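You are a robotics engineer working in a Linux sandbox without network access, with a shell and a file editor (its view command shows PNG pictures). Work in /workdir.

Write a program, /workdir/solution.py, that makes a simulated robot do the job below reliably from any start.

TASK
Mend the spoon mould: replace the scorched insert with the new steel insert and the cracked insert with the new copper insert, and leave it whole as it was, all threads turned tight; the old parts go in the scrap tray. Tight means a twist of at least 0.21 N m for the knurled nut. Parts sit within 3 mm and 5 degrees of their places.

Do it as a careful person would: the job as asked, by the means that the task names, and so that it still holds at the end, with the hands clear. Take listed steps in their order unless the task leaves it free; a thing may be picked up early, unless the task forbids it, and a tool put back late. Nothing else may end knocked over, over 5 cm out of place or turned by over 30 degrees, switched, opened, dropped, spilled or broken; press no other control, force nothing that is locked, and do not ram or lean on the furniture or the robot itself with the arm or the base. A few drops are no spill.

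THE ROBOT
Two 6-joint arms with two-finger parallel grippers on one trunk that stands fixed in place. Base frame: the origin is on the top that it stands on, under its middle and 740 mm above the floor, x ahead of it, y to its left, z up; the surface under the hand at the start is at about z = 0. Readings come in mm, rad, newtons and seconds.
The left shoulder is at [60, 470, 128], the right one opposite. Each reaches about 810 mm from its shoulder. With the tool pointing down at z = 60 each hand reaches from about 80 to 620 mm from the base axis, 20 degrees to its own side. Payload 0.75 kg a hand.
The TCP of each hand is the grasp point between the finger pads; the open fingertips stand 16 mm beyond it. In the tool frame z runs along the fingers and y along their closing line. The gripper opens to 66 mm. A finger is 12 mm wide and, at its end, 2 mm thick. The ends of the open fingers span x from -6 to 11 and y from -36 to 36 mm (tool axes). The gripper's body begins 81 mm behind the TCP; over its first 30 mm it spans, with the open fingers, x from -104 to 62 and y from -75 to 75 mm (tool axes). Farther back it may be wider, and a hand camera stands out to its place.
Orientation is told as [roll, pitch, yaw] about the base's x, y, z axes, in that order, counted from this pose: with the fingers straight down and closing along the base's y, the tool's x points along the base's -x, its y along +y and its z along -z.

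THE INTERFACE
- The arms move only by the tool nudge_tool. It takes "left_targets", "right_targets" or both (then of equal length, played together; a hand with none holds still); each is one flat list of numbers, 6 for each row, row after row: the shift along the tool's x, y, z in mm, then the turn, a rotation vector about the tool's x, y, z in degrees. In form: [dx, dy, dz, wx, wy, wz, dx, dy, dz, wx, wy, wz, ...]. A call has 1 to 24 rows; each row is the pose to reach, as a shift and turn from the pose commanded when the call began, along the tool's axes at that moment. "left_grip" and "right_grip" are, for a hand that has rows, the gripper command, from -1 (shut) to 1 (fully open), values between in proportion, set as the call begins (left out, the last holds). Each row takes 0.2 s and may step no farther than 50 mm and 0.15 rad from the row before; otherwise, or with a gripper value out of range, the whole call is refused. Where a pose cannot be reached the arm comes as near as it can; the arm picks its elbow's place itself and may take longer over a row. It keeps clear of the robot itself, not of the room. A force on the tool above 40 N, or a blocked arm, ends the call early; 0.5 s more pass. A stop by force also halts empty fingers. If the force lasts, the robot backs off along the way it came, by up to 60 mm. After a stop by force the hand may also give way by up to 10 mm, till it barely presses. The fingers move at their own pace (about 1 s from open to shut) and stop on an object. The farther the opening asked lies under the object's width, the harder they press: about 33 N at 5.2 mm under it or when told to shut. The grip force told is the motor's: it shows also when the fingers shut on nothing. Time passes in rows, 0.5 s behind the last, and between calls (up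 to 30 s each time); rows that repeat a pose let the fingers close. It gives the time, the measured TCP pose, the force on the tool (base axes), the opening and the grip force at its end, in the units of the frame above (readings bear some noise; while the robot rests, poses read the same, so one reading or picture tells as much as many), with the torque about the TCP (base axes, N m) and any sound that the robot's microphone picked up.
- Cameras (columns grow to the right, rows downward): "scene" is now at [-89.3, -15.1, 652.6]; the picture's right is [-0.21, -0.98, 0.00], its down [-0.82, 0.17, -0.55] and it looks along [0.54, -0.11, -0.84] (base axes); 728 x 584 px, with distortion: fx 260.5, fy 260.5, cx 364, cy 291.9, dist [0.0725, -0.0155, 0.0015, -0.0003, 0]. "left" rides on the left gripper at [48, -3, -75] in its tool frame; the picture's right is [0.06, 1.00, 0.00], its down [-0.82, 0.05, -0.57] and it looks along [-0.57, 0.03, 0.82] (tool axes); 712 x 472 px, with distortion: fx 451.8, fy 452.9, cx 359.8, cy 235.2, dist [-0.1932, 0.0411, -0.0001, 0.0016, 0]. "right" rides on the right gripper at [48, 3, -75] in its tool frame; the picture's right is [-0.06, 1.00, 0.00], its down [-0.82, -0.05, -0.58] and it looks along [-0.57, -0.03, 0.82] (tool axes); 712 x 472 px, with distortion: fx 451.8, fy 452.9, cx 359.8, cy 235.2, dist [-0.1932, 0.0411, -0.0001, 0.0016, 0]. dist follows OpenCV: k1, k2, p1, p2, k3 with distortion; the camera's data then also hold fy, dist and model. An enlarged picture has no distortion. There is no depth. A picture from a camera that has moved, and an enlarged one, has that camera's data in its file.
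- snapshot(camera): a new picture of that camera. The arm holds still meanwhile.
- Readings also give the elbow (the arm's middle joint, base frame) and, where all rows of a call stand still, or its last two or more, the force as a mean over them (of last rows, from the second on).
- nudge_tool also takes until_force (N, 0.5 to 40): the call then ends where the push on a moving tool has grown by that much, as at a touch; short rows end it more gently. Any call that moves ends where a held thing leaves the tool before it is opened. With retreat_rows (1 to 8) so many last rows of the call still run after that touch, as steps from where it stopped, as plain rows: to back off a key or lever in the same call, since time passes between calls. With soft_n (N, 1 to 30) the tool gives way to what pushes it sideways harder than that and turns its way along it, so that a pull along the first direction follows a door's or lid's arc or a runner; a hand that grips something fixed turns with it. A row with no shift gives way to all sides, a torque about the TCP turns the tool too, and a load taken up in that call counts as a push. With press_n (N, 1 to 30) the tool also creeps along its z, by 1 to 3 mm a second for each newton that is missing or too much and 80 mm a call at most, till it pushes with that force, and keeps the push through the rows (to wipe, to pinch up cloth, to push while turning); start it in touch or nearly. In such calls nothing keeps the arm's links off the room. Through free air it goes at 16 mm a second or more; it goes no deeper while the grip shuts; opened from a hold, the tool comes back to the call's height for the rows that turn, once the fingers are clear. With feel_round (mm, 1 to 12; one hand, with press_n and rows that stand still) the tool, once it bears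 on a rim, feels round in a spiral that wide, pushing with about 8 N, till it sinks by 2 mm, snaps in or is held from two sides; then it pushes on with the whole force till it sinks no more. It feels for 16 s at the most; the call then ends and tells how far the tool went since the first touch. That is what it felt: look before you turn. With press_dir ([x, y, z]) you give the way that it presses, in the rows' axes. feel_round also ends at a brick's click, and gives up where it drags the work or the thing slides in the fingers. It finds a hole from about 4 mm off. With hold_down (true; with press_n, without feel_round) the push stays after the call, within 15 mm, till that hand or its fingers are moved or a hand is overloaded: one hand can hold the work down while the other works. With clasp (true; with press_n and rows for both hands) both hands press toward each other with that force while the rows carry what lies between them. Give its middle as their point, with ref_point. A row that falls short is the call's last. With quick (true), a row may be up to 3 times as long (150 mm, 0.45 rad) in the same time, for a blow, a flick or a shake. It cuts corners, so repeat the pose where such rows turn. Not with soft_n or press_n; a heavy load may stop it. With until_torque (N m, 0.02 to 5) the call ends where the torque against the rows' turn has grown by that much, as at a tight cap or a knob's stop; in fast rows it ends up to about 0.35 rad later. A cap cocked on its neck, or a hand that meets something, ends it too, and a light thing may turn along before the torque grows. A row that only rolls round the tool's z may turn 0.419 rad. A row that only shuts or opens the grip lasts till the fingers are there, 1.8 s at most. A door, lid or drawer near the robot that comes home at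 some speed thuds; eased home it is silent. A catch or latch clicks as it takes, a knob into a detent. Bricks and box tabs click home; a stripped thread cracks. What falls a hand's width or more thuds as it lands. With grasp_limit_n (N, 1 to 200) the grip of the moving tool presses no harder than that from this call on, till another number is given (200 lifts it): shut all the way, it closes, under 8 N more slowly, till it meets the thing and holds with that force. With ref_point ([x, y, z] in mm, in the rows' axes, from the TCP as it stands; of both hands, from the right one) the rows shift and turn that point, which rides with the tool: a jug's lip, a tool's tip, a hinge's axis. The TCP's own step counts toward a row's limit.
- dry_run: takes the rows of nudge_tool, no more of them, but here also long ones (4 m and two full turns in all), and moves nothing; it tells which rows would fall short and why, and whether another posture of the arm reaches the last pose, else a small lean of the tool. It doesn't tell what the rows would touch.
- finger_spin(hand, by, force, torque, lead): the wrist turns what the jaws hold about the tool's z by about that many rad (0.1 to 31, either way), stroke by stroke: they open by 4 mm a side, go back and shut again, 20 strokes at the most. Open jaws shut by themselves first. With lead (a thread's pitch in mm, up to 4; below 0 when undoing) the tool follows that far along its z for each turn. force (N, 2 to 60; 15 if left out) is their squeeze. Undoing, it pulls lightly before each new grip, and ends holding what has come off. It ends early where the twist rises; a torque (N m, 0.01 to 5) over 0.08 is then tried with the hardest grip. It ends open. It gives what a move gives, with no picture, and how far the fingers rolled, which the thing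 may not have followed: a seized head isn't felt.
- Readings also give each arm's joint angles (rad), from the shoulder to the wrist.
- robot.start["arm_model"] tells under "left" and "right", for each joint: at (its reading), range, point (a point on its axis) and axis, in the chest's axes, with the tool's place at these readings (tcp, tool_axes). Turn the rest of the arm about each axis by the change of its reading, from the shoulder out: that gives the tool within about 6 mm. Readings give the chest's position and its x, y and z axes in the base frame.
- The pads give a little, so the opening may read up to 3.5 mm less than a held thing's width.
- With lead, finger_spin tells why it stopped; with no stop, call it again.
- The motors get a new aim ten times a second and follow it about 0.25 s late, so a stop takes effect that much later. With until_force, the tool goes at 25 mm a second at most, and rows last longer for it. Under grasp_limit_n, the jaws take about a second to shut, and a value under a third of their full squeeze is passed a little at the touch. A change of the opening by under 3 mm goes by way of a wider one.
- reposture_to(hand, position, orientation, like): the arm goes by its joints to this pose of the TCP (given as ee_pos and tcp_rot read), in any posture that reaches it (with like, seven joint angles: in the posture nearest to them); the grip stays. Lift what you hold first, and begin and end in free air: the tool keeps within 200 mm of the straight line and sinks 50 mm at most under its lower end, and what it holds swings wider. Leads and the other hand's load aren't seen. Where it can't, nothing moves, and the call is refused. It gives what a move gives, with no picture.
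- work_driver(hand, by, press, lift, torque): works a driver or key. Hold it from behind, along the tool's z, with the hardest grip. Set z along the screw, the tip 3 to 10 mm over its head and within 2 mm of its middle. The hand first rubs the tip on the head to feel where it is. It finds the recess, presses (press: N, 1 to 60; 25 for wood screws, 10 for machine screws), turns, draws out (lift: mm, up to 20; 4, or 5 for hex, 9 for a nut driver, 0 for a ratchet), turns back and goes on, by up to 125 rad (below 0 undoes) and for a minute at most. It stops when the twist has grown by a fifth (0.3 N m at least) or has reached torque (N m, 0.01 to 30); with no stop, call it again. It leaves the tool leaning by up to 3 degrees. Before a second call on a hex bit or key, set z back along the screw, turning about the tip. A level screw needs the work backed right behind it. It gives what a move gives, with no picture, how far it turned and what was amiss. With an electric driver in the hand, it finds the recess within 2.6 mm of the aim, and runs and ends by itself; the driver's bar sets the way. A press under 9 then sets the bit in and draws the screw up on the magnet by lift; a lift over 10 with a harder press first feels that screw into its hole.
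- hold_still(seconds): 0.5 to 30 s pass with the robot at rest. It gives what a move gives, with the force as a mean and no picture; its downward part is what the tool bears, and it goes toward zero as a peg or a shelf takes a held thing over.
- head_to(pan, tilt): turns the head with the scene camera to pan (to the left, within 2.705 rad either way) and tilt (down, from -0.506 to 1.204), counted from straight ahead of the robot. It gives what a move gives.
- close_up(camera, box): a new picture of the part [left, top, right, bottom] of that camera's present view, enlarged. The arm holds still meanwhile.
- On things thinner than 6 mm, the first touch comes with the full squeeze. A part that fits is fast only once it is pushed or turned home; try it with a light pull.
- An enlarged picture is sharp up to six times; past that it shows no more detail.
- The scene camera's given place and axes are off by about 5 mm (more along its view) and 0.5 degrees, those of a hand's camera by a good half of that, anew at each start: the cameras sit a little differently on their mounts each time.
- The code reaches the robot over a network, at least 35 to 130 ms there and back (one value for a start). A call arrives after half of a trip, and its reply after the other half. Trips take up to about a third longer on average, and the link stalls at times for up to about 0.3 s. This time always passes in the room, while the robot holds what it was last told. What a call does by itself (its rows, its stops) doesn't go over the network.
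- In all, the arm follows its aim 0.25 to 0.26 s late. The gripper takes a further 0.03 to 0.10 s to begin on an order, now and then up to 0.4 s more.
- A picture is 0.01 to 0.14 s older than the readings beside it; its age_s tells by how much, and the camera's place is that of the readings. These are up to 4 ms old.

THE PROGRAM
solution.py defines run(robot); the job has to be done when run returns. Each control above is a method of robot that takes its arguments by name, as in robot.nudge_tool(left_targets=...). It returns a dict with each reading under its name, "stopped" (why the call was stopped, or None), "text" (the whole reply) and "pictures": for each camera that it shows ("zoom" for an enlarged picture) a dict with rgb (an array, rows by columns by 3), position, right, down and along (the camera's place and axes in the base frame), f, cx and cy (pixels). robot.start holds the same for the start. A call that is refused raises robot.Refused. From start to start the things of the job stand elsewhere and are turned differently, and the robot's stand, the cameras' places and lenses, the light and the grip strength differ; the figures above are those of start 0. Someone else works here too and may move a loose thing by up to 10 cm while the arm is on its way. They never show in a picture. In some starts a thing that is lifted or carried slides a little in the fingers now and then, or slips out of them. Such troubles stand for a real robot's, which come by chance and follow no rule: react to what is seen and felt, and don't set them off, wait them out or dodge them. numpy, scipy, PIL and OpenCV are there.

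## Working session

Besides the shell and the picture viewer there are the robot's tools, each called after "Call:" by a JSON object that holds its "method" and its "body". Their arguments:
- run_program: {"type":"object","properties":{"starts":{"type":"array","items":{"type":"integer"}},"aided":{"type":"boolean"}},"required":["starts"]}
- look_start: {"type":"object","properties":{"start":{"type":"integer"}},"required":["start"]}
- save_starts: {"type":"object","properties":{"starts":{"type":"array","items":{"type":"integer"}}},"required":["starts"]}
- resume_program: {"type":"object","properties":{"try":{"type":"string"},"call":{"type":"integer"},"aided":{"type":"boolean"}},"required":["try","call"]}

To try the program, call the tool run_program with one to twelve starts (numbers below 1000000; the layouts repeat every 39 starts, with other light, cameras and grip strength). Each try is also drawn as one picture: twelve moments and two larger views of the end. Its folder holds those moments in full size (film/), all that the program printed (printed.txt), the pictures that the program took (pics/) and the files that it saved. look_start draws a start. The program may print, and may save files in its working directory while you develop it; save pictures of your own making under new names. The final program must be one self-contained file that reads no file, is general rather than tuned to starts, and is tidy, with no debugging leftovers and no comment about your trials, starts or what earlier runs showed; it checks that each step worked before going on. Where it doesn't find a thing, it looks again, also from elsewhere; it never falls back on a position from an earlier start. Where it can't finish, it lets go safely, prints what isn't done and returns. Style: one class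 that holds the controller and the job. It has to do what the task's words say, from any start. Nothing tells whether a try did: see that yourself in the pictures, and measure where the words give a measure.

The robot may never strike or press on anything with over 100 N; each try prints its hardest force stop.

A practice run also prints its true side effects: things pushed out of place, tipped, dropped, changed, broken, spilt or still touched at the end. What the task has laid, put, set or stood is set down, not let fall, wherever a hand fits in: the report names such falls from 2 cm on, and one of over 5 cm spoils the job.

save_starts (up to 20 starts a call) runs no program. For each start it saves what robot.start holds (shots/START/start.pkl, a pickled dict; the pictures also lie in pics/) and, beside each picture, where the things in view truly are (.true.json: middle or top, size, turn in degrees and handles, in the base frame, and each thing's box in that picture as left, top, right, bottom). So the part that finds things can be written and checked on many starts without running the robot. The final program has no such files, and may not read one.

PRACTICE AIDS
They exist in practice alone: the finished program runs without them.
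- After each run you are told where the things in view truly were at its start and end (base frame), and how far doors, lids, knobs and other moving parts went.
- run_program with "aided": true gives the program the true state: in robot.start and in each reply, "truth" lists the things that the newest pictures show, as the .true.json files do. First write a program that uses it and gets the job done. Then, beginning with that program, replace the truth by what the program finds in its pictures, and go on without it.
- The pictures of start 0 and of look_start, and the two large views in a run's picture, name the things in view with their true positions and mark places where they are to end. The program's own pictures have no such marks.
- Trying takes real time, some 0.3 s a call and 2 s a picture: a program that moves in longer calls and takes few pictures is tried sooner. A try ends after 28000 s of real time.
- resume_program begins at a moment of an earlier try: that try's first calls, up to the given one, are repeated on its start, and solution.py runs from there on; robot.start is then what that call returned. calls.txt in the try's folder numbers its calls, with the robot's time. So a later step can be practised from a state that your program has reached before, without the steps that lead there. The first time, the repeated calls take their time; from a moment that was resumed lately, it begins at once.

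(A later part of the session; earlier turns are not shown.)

```bash
cd /workdir; cat src/d_control.py
```

```text
class MouldMender:
    """The controller of both arms and the job that they do."""

    def __init__(self, robot):
        self.robot, self.readings = robot, robot.start
        self.left, self.right = self.arms = [make_arm(side, robot.start) for side in ("left", "right")]
        for arm in self.arms:
            arm.aim, arm.angles = self.reading(arm), self.joint_angles(arm)
        self.head, self.head_fix = None, IDENTITY
        self.mould = self.board = None
        self.tray = make_part("scrap tray", TRAY, "red")
        self.nuts = [make_part(f"{side} nut", NUT, "black", shift(x, 0, 61) @ turn("z", outward))
                     for side, x, outward in (("left", -102, 180), ("right", 102, 0))]
        self.plate = make_part("sprue plate", PLATE, "blue", shift(z=45))
        self.frame = make_part("retainer frame", FRAME, "grey", shift(z=29))
        self.scorched = make_part("scorched insert", INSERT, "brown", shift(-43, 0, 22))
        self.cracked = make_part("cracked insert", INSERT, "grey", shift(43, 0, 22))
        self.steel = make_part("steel insert", INSERT, "grey")
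        self.copper = make_part("copper insert", INSERT, "copper")
        self.parts = [*self.nuts, self.plate, self.frame, self.scorched, self.cracked, self.steel,
                      self.copper]
        self.relay, self.chance = [], np.random.default_rng(0)

    # ------------------------------------------------------------ where the hands are

    def reading(self, arm):
        rotation = Rotation.from_euler("xyz", self.readings[arm.side + "_tcp_rot"]).as_matrix()
        return pose(self.readings[arm.side + "_ee_pos"], rotation) @ POINTING_DOWN

    def joint_angles(self, arm):
        """The angles that go with the tool's reading, corrected by what the cameras have shown."""
        told = np.array(self.readings[arm.side + "_joint angles"])[JOINTS]
        return solve(arm, self.reading(arm), told) + arm.bias

    def hand(self, arm):
        return hand_at(arm, self.joint_angles(arm))

    def held_at(self, arm):
        return self.hand(arm) @ arm.in_hand

    def opening(self, arm):
        return self.readings[arm.side + "_width"]

    def push(self, arm):
        """How hard the hand presses down; below zero it pulls up."""
        return self.readings[arm.side + "_wrist_force"][2]

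    def correct(self, arm, hand):
        """Shares the error of the hand's pose out among the joints and the arm's stand."""
        for _ in range(3):
            slopes = np.hstack([forward(arm, self.joint_angles(arm))[1], np.eye(6)[:, :3]])
            error = difference(hand, self.hand(arm))
            step = DOUBT * np.linalg.lstsq(slopes * DOUBT, error, rcond=None)[0]
            arm.bias, arm.angles = arm.bias + step[:6], arm.angles + step[:6]
            arm.offset = arm.offset + step[6:]

    # ------------------------------------------------------------ moving

    def send(self, arm, aims, opening=None, **options):
        """Commands the tool through these poses. Returns why it was stopped, if it was."""
        rows = [inverse(arm.aim) @ aim for aim in aims]
        options[arm.side + "_targets"] = [
            float(value) for row in rows for value in (*row[:3, 3], *np.degrees(rotation_vector(row)))]
        if opening is not None:
            options[arm.side + "_grip"] = float(opening / 33 - 1)
        self.readings = self.robot.nudge_tool(**options)
        arm.aim = aims[-1]
        if self.readings["stopped"]:
            arm.aim, arm.angles, arm.anchored = self.reading(arm), self.joint_angles(arm), False
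        return self.readings["stopped"]

    def anchor(self, arm):
        """Sets the commanded pose outright; all rows count from it, and a stop leaves it in doubt."""
        arm.anchored = True
        orientation = Rotation.from_matrix((arm.aim @ POINTING_DOWN)[:3, :3]).as_euler("xyz")
        self.readings = self.robot.reposture_to(
            hand=arm.side, position=arm.aim[:3, 3].tolist(), orientation=orientation.tolist(),
            like=list(self.readings[arm.side + "_joint angles"]))
        arm.angles = self.joint_angles(arm)

    def drive(self, arm, path, free, opening=None):
        """Takes the arm through joint angles, each command leading by the joint's sag and slack.

        Both are learnt from where the arm comes to rest, but only in free air.
        """
        aims, heading = [], np.zeros(6)
        for angles in path:
            moving = np.abs(angles - arm.angles) > STILL
            heading = np.where(moving, np.sign(angles - arm.angles), heading)
            arm.angles = np.where(moving, angles, arm.angles)
            aims.append(forward(arm, arm.angles - arm.bias + arm.sag + arm.slack * heading)[0])
        aims = as_rows(arm.aim, aims)
        for first in range(0, len(aims), 24):
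            stopped = self.send(arm, aims[first:first + 24], opening)
            require(not stopped, f"the {arm.side} arm was {stopped}")
        if free:
            require(self.push(arm) < 18, f"the {arm.side} hand has met something")
            reached = self.joint_angles(arm)
            short = arm.angles - reached
            short -= 0.5 * np.clip(short, -2 * SCATTER, 2 * SCATTER)
            slack = np.clip(arm.slack + 0.35 * short * heading, 0.5 * SLACK, 2 * SLACK)
            arm.sag = np.clip(arm.sag + short - (slack - arm.slack) * heading, -0.07, 0.07)
            arm.slack, arm.angles = slack, reached
            require(np.abs(short).max() < 0.1, f"the {arm.side} arm did not get where it was sent")

    def glide(self, arm, goal, pace=12, free=True):
        self.drive(arm, plan(arm, [goal], pace), free)

    def feel(self, arm, path, lag=5, push=12):
        """Steps through joint angles, up or down. Returns whether it got through.

        It stops where the hand lags that far behind, or has begun to press down that much harder.
        """
        lightest, sense = np.inf, np.sign(hand_at(arm, path[-1])[2, 3] - self.hand(arm)[2, 3])
        for angles in path:
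            self.drive(arm, [angles], free=False)
            behind = sense * (hand_at(arm, angles)[2, 3] - self.hand(arm)[2, 3])
            if behind > lag or self.push(arm) > (min(lightest + push, 20) if behind > 2 else 20):
                return False
            lightest = min(lightest, max(self.push(arm), 0))
        return True

    def lift(self, arm, height):
        """Takes up the held part's weight with the shoulder, then raises it that high.

        A part in its proper grip is levelled on the way. Returns whether it came.
        """
        start, place = self.hand(arm)[2, 3], self.held_at(arm)
        if arm.makeshift:
            goal = shift(z=height - moved(place, arm.held.shape.points)[:, 2].min()) @ self.hand(arm)
        else:
            goal = level(place, height) @ inverse(arm.in_hand)
        while self.hand(arm)[2, 3] < start + 1.5:
            if self.push(arm) < -26 or hand_at(arm, arm.angles)[2, 3] > start + 35:
                return False
            self.drive(arm, [arm.angles + shoulder_step(arm, arm.angles, 3)], free=False)
        reached = self.joint_angles(arm)
        arm.sag, arm.angles = arm.sag + arm.angles - reached, reached
        return self.feel(arm, plan(arm, [goal], 6), lag=14) or self.push(arm) > -12

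    def relax(self, arm):
        """Takes the command back to where the arm is, so that it no longer pushes."""
        arm.angles = self.joint_angles(arm)
        self.drive(arm, [arm.angles], free=False)

    def settle(self, arm, goal, tolerance=0.55, lever=40):
        """Edges the hand up to a goal in free air, moving as few of the sticky joints as it can.

        The miss is taken just beyond the fingertips; a turn counts as at the end of the lever.
        """
        goal = in_reach(arm, goal) @ shift(z=20)
        weights = np.array([1, 1, 0.3, 35, 35, lever])
        for _ in range(14):
            arm.angles = self.joint_angles(arm)
            place, slopes = forward(arm, arm.angles)
            miss = difference(goal, place @ shift(z=20)) * weights
            if np.linalg.norm(miss) < tolerance:
                break
            slopes[:3] += np.cross(slopes[3:].T, 20 * place[:3, 2]).T
            self.drive(arm, [arm.angles + best_step(slopes * weights[:, None], miss)] * 2, free=True)

    def travel(self, arm, goal, opening=None):
        """Takes the hand up, over everything on the table and down to a goal."""
        if goal is not arm.rest:
            self.rest(self.left if arm is self.right else self.right)
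        arm.resting = False
        if not arm.anchored:
            self.anchor(arm)
        here = self.hand(arm)
        route = [here, goal]
        if np.linalg.norm(difference(goal, here) * [1, 1, 0, 0, 0, 150]) > 25:
            points = np.vstack([hand_outline(66), (0, 0, 27),
                                *([moved(arm.in_hand, arm.held.shape.points)] if arm.held else [])])
            height = CLEAR_HEIGHT - min((points @ end[2, :3]).min() for end in route)
            ends = [shift(z=max(0, height - end[2, 3])) @ end for end in route]
            route[1:1] = [ends[0], off_mast(ends[0]), off_mast(ends[1]), ends[1]]
        goals = [after for before, after in zip(route, route[1:]) if np.abs(after - before).max() > 1e-6]
        self.drive(arm, plan(arm, goals, 30), True, opening)

    def rest(self, *arms):
        """Takes arms out of the way of each other and of the head's camera."""
        for arm in arms:
            if not arm.resting:
                self.travel(arm, arm.rest)
                arm.resting = True

    # ------------------------------------------------------------ taking pictures

    def calibrate(self, arm):
        """Finds how the hand camera sits on its mount from where it sees the open fingers."""
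        view = find_edges(make_view(self.robot.snapshot(camera=arm.side)["pictures"][arm.side]))
        view.pose = arm.mount
        motion, score = fit(view, [(FINGERS, IDENTITY)], arm.mount, (2, 2, 2, 0.3, 0.3, 0.3))
        if score > 0.7:
            arm.mount = inverse(motion) @ arm.mount
        return score > 0.7

    def glance(self, arm):
        view = make_view(self.robot.snapshot(camera=arm.side)["pictures"][arm.side])
        view.pose = self.hand(arm) @ arm.mount
        mask_fingers(view, arm.mount, self.opening(arm))
        return find_edges(view)

    def scan(self, centre, reach):
        """An enlarged picture, from the head, of what lies within reach of a point."""
        centre = moved(inverse(self.head_fix @ self.head.pose), centre)
        middle = project(self.head, centre)
        half = np.array([1, 0.8]) * reach * self.head.focal / centre[2]
        middle = np.clip(middle, half, [self.head.width, self.head.height] - half)
        box = [int(round(value)) for value in (*(middle - half), *(middle + half))]
        view = make_view(self.robot.close_up(camera="scene", box=box)["pictures"]["zoom"])
        view.pose = self.head_fix @ view.pose
        return find_edges(view)
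```

```bash
cd /workdir; sed -n 1,400p src/e_job.py
```

```text
    # ------------------------------------------------------------ seeing where things are

    def pieces(self, but=None):
        """The shapes of the mould as far as it is put together."""
        return [(BOLSTER, self.mould), *((part.shape, part.place) for part in self.parts
                                         if part.seated and part is not but)]

    def loose(self, but=None):
        held = [arm.held for arm in self.arms]
        return [part for part in self.parts if not part.seated and part.place is not None
                and not any(part is other for other in (but, *held))]

    def things(self, but):
        """The shapes of the mould and of each thing that is known to lie about."""
        return [self.pieces(but), *([(part.shape, part.place)] for part in (self.tray, *self.loose(but))
                                    if part is not but and part.place is not None and not part.lost)]

    def screens(self, part):
        return sum(self.things(part), [])

    def held_pieces(self, arm):
        return [(arm.held.shape, self.held_at(arm))] if arm.held else []

    def place_mould(self, place):
        for part in self.parts:
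            if part.seated:
                in_mould = part.seat if self.mould is None else inverse(self.mould) @ part.place
                part.place = place @ in_mould
        self.mould = place

    def place_part(self, part, place):
        part.place, part.lost = place, False
        if part.seat is not None:
            x, y, z = (inverse(self.mould @ part.seat) @ place)[:3, 3]
            part.seated = np.hypot(x, y) < 5 and z < part.entry and tilt_of(place) < 15

    def scan_mould(self):
        return self.scan(moved(self.mould, (0, 0, 50)), 175)

    def match_mould(self, view, pivot, spread, screens=(), tries=2000):
        """Moves the view's camera to where the mould is seen from. Returns how well it fits."""
        motion, score = fit(view, self.pieces(), pivot, spread, screens, tries)
        if score > 0.45:
            view.pose = inverse(motion) @ view.pose
        return score

    def sight(self, arm):
        """Corrects the hand's pose from how its camera sees the mould. Returns the view."""
        view, hand = self.glance(arm), self.hand(arm)
        if arm.held:
            require(self.check_grip(arm, view), f"the {arm.held.name} is not seen in the hand")
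            if arm.held.long:
                return self.sight_from_head(arm)
        spread, tries = ((2, 2, 2, 1, 1, 1), 2000) if arm.sighted else ((6, 6, 6, 3, 3, 3), 20000)
        score = self.match_mould(view, pose(hand[:3, 3]), spread, self.held_pieces(arm), tries)
        arm.sighted = score > 0.55
        require(arm.sighted, "the mould is not where it was")
        self.correct(arm, view.pose @ inverse(arm.mount))
        return view

    def sight_from_head(self, arm):
        """The same for a hand whose camera sees little but the long part that it holds."""
        view, hand = self.scan_mould(), self.hand(arm)
        held, gripper = self.held_pieces(arm), [(GRIPPER, hand)]
        score = self.match_mould(view, self.mould, (0.7, 0.7, 0.2, 0.05, 0.05, 0.15), held + gripper)
        require(score > 0.45, "the mould is not where it was")
        motion, score = fit(view, held, held[0][1], (2, 2, 1, 0.1, 0.2, 0.7), gripper)
        require(score > 0.45, f"the {arm.held.name} is not seen over the mould")
        self.correct(arm, motion @ hand)
        return view

    def holds(self, arm):
        return arm.width - 5 < self.opening(arm) < arm.width + 4

    def check_grip(self, arm, view):
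        """Finds how the held part lies in the fingers. Returns whether it is seen there."""
        part, hand = arm.held, self.hand(arm)
        require(self.holds(arm), f"the {part.name} has slipped out")
        place, score = refine(view, part.shape, self.held_at(arm), hand,
                              [(1, 0.7, 1, 0.7, 1.5, 0.7), (4, 1, 4, 1, 8, 1)])
        if score > 0.4:
            arm.in_hand = inverse(hand) @ place
        return score > 0.4

    def observe(self, arm, part, near):
        """Measures a part's pose with the hand's camera, against the mould if it sits in it."""
        if part.seated:
            view, spreads = self.sight(arm), [(1, 1, 0.5, 0.5, 0.5, 0.5), (2, 2, 6, 4, 4, 2)]
            if part.shape is NUT:
                spreads[0] = (0.4, 0.4, 4, 0.3, 0.3, 0)
        elif near:
            view, spreads = self.glance(arm), [(1.5, 1.5, 1.5, 2, 2, 1)]
        else:
            view, spreads = self.glance(arm), [(7, 7, 4, 3, 3, 3), (10, 10, 12, 8, 8, 4)]
        place, score = refine(view, part.shape, part.place, part.place @ middle_of(part), spreads,
                              self.screens(part) + self.held_pieces(arm), 2000 if near else 8000)
        if score < 0.44:
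            part.lost, part.seated = True, False
            raise RuntimeError(f"the {part.name} is not where it was")
        part.place = place

    # ------------------------------------------------------------ searching

    def survey(self):
        """Finds the mould, the board, the tray and the new inserts, and sights both hands."""
        for arm in self.arms:
            self.rest(arm)
            arm.calibrated = arm.calibrated or self.calibrate(arm)
        self.readings = self.robot.head_to(pan=-0.1, tilt=1.0)
        self.head = make_view(self.robot.snapshot(camera="scene")["pictures"]["scene"])
        self.find_mould()
        view = self.scan(*TABLE_VIEWS[0])
        boards = [refine(view, BOARD, guess, guess, [(3, 3, 1, 0.3, 0.3, 1)], self.pieces())
                  for guess in sweep(view, BOARD, BOARD_TOP, 0, "green", 3)]
        require(boards, "the board is not found")
        self.board = level(max(boards, key=score_of)[0], 0)
        for part in (self.tray, self.steel, self.copper):
            self.locate(part)
        for part in self.parts:
            part.arm = self.right
        for nut in self.nuts:
            nut.arm = min(self.arms, key=lambda arm: distance_from(arm, nut.place))
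            roll = wrist_roll(nut.arm, self.mould @ nut.seat @ nut.grip)[1]
            nut.seat = nut.seat @ turn("z", np.degrees(np.clip(roll, -2.6, 2.6) - roll))
            nut.place = self.mould @ nut.seat
        for arm, nut in zip(self.arms, self.nuts):
            self.travel(arm, self.mould @ shift(*nut.seat[:3, 3] * [1.3, 0, 2.3])
                        @ turn("z", yaw_of(nut.seat)) @ FROM_ABOVE)
            self.sight(arm)

    def views(self, near=None):
        """Pictures to search, each with whether it is the head's; the hands look last."""
        self.rest(*self.arms)
        for centre, reach in ([] if near is None else [((*near[:2, 3], 20), 200)]) + TABLE_VIEWS:
            yield self.scan(centre, reach), True
        for arm, side in ((self.right, -1), (self.left, 1)):
            for x, y, yaw in ((380, 200, 0), (200, 260, 90), (380, 60, 0), (260, 40, 90)):
                if not arm.held:
                    self.travel(arm, shift(x, side * y, 200) @ turn("z", side * yaw) @ FROM_ABOVE)
                    yield self.glance(arm), False

    def find_mould(self):
        """Finds the mould, and tilts and lifts the head's camera so that it stands on the board."""
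        shape, top, floor, colour = ((PLATE, 16, 51, "blue") if self.plate.seated
                                     else (BOLSTER, 21, BOARD_TOP, "grey"))
        known = self.mould
        for view, from_head in self.views(known):
            guesses = [level(guess @ turn("z", 180 * (guess[1, 0] > 0)), BOARD_TOP)
                       for guess in sweep(view, shape, top, floor, colour, 3)]
            found = [(None, 0)]
            for guess in guesses if known is None else [known, *guesses]:
                self.place_mould(guess)
                motion, score = fit(self.scan_mould() if from_head else view, self.pieces(), guess,
                                    (3, 3, 4, 0.5, 0.5, 1.5), tries=4000)
                found.append((motion @ guess, score))
                if score > 0.68:
                    break
            seen, score = max(found, key=score_of)
            if score > 0.48:
                self.place_mould(level(seen, BOARD_TOP))
                if from_head:
                    self.head_fix = self.mould @ inverse(seen) @ self.head_fix
                for arm in self.arms:
                    arm.sighted = False
                return
            if known is not None:
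                self.place_mould(known)
        raise RuntimeError("the mould is not found")

    def recognise(self, view, part, guess):
        """The pose near a guess that best explains the picture, its score, and how much it explains."""
        spread, twins = (3, 3, 2, 2, 2, 3), [IDENTITY]
        if part.shape is INSERT:
            spread, twins = (3, 3, 2, 5, 5, 3), [IDENTITY, turn("z", 180)]
        if part.lost and part.shape is not TRAY:
            spread = (4, 4, 5, 10, 5, 3) if part.long else (3, 3, 4, 9, 9, 9)
            twins += [shift(z=16) @ FROM_ABOVE] * (part.shape is PLATE)
        found, eye = [], view.pose[:3, 3]
        for twin in twins:
            place, _ = refine(view, part.shape, guess @ twin, guess @ middle_of(part), [spread],
                              self.screens(part), 3000)
            points, steps = visible_edges([(part.shape, place)], eye, self.screens(part))
            in_sight = len(points) / len(visible_edges([(part.shape, place)], eye)[0])
            coloured = colour_share(view, part.colour, part.shape, place)
            plausible = min(1, in_sight + 0.4) * min(1, 0.2 + 2 * coloured)
            score = np.mean(evidence(view, points, steps)) * plausible
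            found.append((place, score, (score - 0.45) * len(points)))
        return max(found, key=merit_of)

    def guesses(self, view, part):
        """Rough poses of a part: flat on the table or, if it was lost, in its seat or anyhow."""
        barred = robot_obstacles(self.arms) + leaflet_obstacles(self.board)[1:]
        found = sweep(view, part.shape, part.size[2], 4, part.colour, 10)
        if part.lost and part.shape is not TRAY:
            found += [] if part.seat is None else [self.mould @ part.seat]
            for guess in sweep_tumbled(view, part.shape, stances_of(part), part.colour, barred, 14):
                found.extend(resting_poses(part.shape, guess, view.pose[:3, 3], self.solids(part)))
        return [guess for guess in found if distance_to(guess, robot_obstacles(self.arms)) > 0]

    def search(self, part):
        """Looks for a part among the edges that nothing else explains. Returns whether it is found."""
        for view, from_head in self.views(part.place):
            strange, found = without(view, self.things(part)), []
            for guess in self.guesses(strange, part):
                place, score, _ = result = self.recognise(view, part, guess)
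                edges = visible_edges([(part.shape, place)], view.pose[:3, 3], self.screens(part))
                if score > 0.35 and evidence(strange, *edges)[1] > 0.25:
                    found.append(result)
            found = sorted(found, key=merit_of)[-3:]
            if from_head:
                found = [self.recognise(self.scan(place[:3, 3], 160 + 40 * part.long), part, place)
                         for place, _, _ in found]
            place, score, _ = max(found, key=merit_of, default=(None, 0, 0))
            if score > 0.58:
                turned_round = part.place is not None and place[:, 0] @ part.place[:, 0] < 0
                if turned_round and part.shape is not INSERT:
                    place = place @ turn("z", 180)
                self.place_part(part, place)
                if not part.seated:
                    part.place = grounded(part.shape, place, view.pose[:3, 3], self.solids(part))
                return True
        return False

    def locate(self, part):
        require(self.search(part), f"the {part.name} is not found")

    def review(self):
        """Makes sure that the loose things still lie where they did, and looks for those that don't."""
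        for part in sorted([self.tray, *self.loose()], key=lambda part: not part.lost):
            self.rest(*self.arms)
            if not part.lost:
                view = self.scan(part.place[:3, 3], 160 + 40 * part.long)
                part.lost = score_of(self.recognise(view, part, part.place)) < 0.52
            if part.lost:
                self.search(part)

    def identify_inserts(self):
        """Tells the scorched insert from the cracked one, and which way round each lies."""
        self.rest(*self.arms)
        view = self.scan_mould()
        require(self.match_mould(view, self.mould, (2, 2, 1, 0.2, 0.2, 0.3)) > 0.5,
                "the mould is not where it was")
        pockets = []
        for part in (self.scorched, self.cracked):
            spins = {spin: fit(view, [(INSERT, part.place @ turn("z", spin))], part.place,
                               (1, 1, 0.3, 0.3, 0.3, 0.5), self.pieces(part))[1] for spin in (0, 180)}
            pockets.append((colour_share(view, "brown", INSERT, part.place),
                            part.seat @ turn("z", max(spins, key=spins.get))))
        pockets.sort(key=lambda pocket: -pocket[0])
        require(pockets[0][0] > pockets[1][0] + 0.2, "neither insert looks scorched")
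        changes = [(self.scorched, self.steel), (self.cracked, self.copper)]
        for (old, new), (_, seat) in zip(changes, pockets):
            old.seat, old.place, new.seat = seat, self.mould @ seat, seat
            old.grip = new.grip = turn("z", yaw_of(seat)) @ new.grip

    # ------------------------------------------------------------ making room

    def fixtures(self):
        return [*robot_obstacles(self.arms), *leaflet_obstacles(self.board),
                obstacle(self.mould, (125, 45), 30), obstacle(self.mould, (120, 28), 86),
                obstacle(self.tray.place, (65, 85), 36)]

    def solids(self, but):
        """The table and all that stands on it, in closer outline."""
        return [*robot_obstacles(self.arms), obstacle(IDENTITY, (900, 900), 0),
                obstacle(self.board, (310, 95), BOARD_TOP),
                *(block for piece in self.screens(but) for block in solids_of(*piece))]

    def obstacles(self, but=None, reserved=True):
        blocks = self.fixtures()
        for part in self.loose(but):
            blocks += blocks_of(part, part.place)
        for part in self.parts:
            if reserved and part.spot is not None and part is not but:
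                blocks += blocks_of(part, part.spot)
        return blocks

    def best_spot(self, part, holds, blocks, near, attraction=1):
        spots, room = free_spots(part, holds, blocks, self.board)
        for best in np.argsort(attraction * effort(spots, near) - room):
            if all(can_reach(arm, spots[best] @ grip) for arm, grip in holds):
                return spots[best], room[best]
        return None, 0

    def reserve_relay(self, part):
        """Reserves a spot that both arms reach, for handing a part over; a free one if there is any."""
        holds = [(arm, part.grip) for arm in self.arms]
        bars = [block for bar in self.loose(part) if bar.long for block in blocks_of(bar, bar.place)]
        for blocks in (self.obstacles(part), self.fixtures() + bars, self.fixtures()):
            spot, room = self.best_spot(part, holds, blocks, shift(150, 150), attraction=5)
            if room > 10:
                break
        self.relay = [] if spot is None else blocks_of(part, spot)

    def clear(self, reserved, but=None):
        """Moves the parts that lie on reserved ground."""
        for part in self.loose(but):
            if clearance(part.place[None], footprint(part), reserved)[0] < 10:
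                self.park(self.pick(part))

    def make_room(self):
        """Reserves spots for handing inserts over, for the plate and for the frame."""
        self.plate.spot = self.frame.spot = None
        self.reserve_relay(self.steel)
        for blocks in (self.obstacles() + self.relay, self.fixtures() + self.relay):
            spots = free_spots(self.plate, [(self.right, self.plate.grip)], blocks, self.board)
            self.plate.spot, self.frame.spot, room = best_pair(self.plate, *spots, self.mould)
            if room > 14:
                break
        require(room > 0, "there is no room for the plate and the frame")
        for arm in self.arms:
            if arm.held:
                self.park(arm)
        self.clear(blocks_of(self.plate, self.plate.spot) + blocks_of(self.frame, self.frame.spot))

    # ------------------------------------------------------------ handling parts

    def proper_grasp(self, part):
        """The arm and the grip to take an upright part with from above, its own arm if there is room."""
        if part.seated:
            return part.arm, part.grip
        spins = np.arange(0, 360, 30 if part.shape is NUT else 180)
        hands = np.array([part.place @ turn("z", spin) @ part.grip for spin in spins])
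        free = way_in(hands, part.width, self.solids(part)) > 0.5
        options = []
        for arm in self.arms:
            room = np.minimum(hand_room(arm, hands, part, self.obstacles(part, False)), AMPLE_ROOM)
            direct = (arm is part.arm) & ((spins == 0) | (part.shape is NUT)) & (room > 0)
            worth = room + 100 * direct - 0.5 * np.abs(wrist_roll(arm, hands)[1])
            options += [(worth[index], arm, spins[index]) for index in np.flatnonzero(free | (room > 0))
                        if can_reach(arm, hands[index])]
        if not options or tilt_of(part.place) > 15:
            return None
        _, arm, spin = max(options, key=lambda option: option[0])
        if part.shape is NUT:
            part.place, spin = part.place @ turn("z", spin), 0
        return arm, turn("z", spin) @ part.grip

    def makeshift_grasp(self, part):
        """The arm, grip and width that best serve to get a tumbled or cramped part out and upright."""
        options = []
        for width, grips in pinches(part):
            grips = grips[(part.place @ grips)[:, 2, 2] < -0.5]
            grips = grips[hand_air(grips, width, solids_of(part.shape, IDENTITY)) > 0.5]
            room = way_in(part.place @ grips, width, self.solids(part) + leaflet_obstacles(self.board))
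            grips, room = grips[room > 1], room[room > 1]
            costs = (righting(part, grips, width)[1] + 0.3 * np.abs((grips @ shift(z=12))[:, 0, 3])
                     + 20 * np.arccos(-(part.place @ grips)[:, 2, 2].clip(-1, 1))
                     + 4 * np.maximum(5 - room, 0) + self.chance.normal(0, 2, len(grips)))
            options += [(cost, grip, width) for cost, grip in zip(costs, grips)]
        for _, grip, width in sorted(options, key=lambda option: option[0]):
            for arm in sorted(self.arms, key=lambda arm: distance_from(arm, part.place)):
                if can_reach(arm, part.place @ grip) and can_reach(arm, part.place @ grip @ LOOKOUT):
                    return arm, grip, width
        return None

    def approach(self, arm, part, grip, opening):
        """Brings the open fingers round a part, looking at it from far and from near."""
        if part.seated and part.shape is NUT:
            part.place = level(self.mould @ part.seat, part.place[2, 3])
        self.travel(arm, part.place @ grip @ LOOKOUT, opening)
        self.observe(arm, part, near=False)
        self.glide(arm, part.place @ grip @ shift(z=-27))
        self.observe(arm, part, near=True)
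        self.settle(arm, part.place @ grip @ shift(z=-22), 1.5)
        self.glide(arm, part.place @ grip, pace=6)
        self.settle(arm, part.place @ grip, 0.8)

    def grasp(self, arm, part, width, opening=0):
        arm.width = width
        self.send(arm, [arm.aim], opening)
        if arm.makeshift and not part.seated:
            arm.width = max(width, self.opening(arm))
        require(self.holds(arm), f"the fingers did not close on the {part.name}")
        arm.angles = self.joint_angles(arm)

    def entry_height(self, part):
        return (self.mould @ part.seat)[2, 3] + part.entry

    def raise_held(self, arm, height):
        """Lifts the held part that high, or lets go of it if it is stuck."""
        part = arm.held
        if not self.lift(arm, height):
            require(self.holds(arm), f"the {part.name} has slipped out")
            self.release(arm)
            raise RuntimeError(f"the {part.name} is stuck")

    def take(self, part, arm, grip, width=None):
        """Grasps a part and lifts it clear of where it lies; with a width, in a makeshift grip."""
        arm.makeshift, width = width is not None, width or part.width
        self.approach(arm, part, grip, opening_for(width))
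        if part.seated and part.shape is NUT:
            self.unscrew(arm, part)
        else:
            self.grasp(arm, part, width)
        arm.held, arm.in_hand, arm.empty_sag = part, inverse(self.hand(arm)) @ part.place, arm.sag
        arm.in_hand[1, 3] = inverse(grip)[1, 3]
        underside = moved(part.place, footprint(part))[:, 2].max()
        self.raise_held(arm, 18 + (self.entry_height(part) if part.seated else underside))
```

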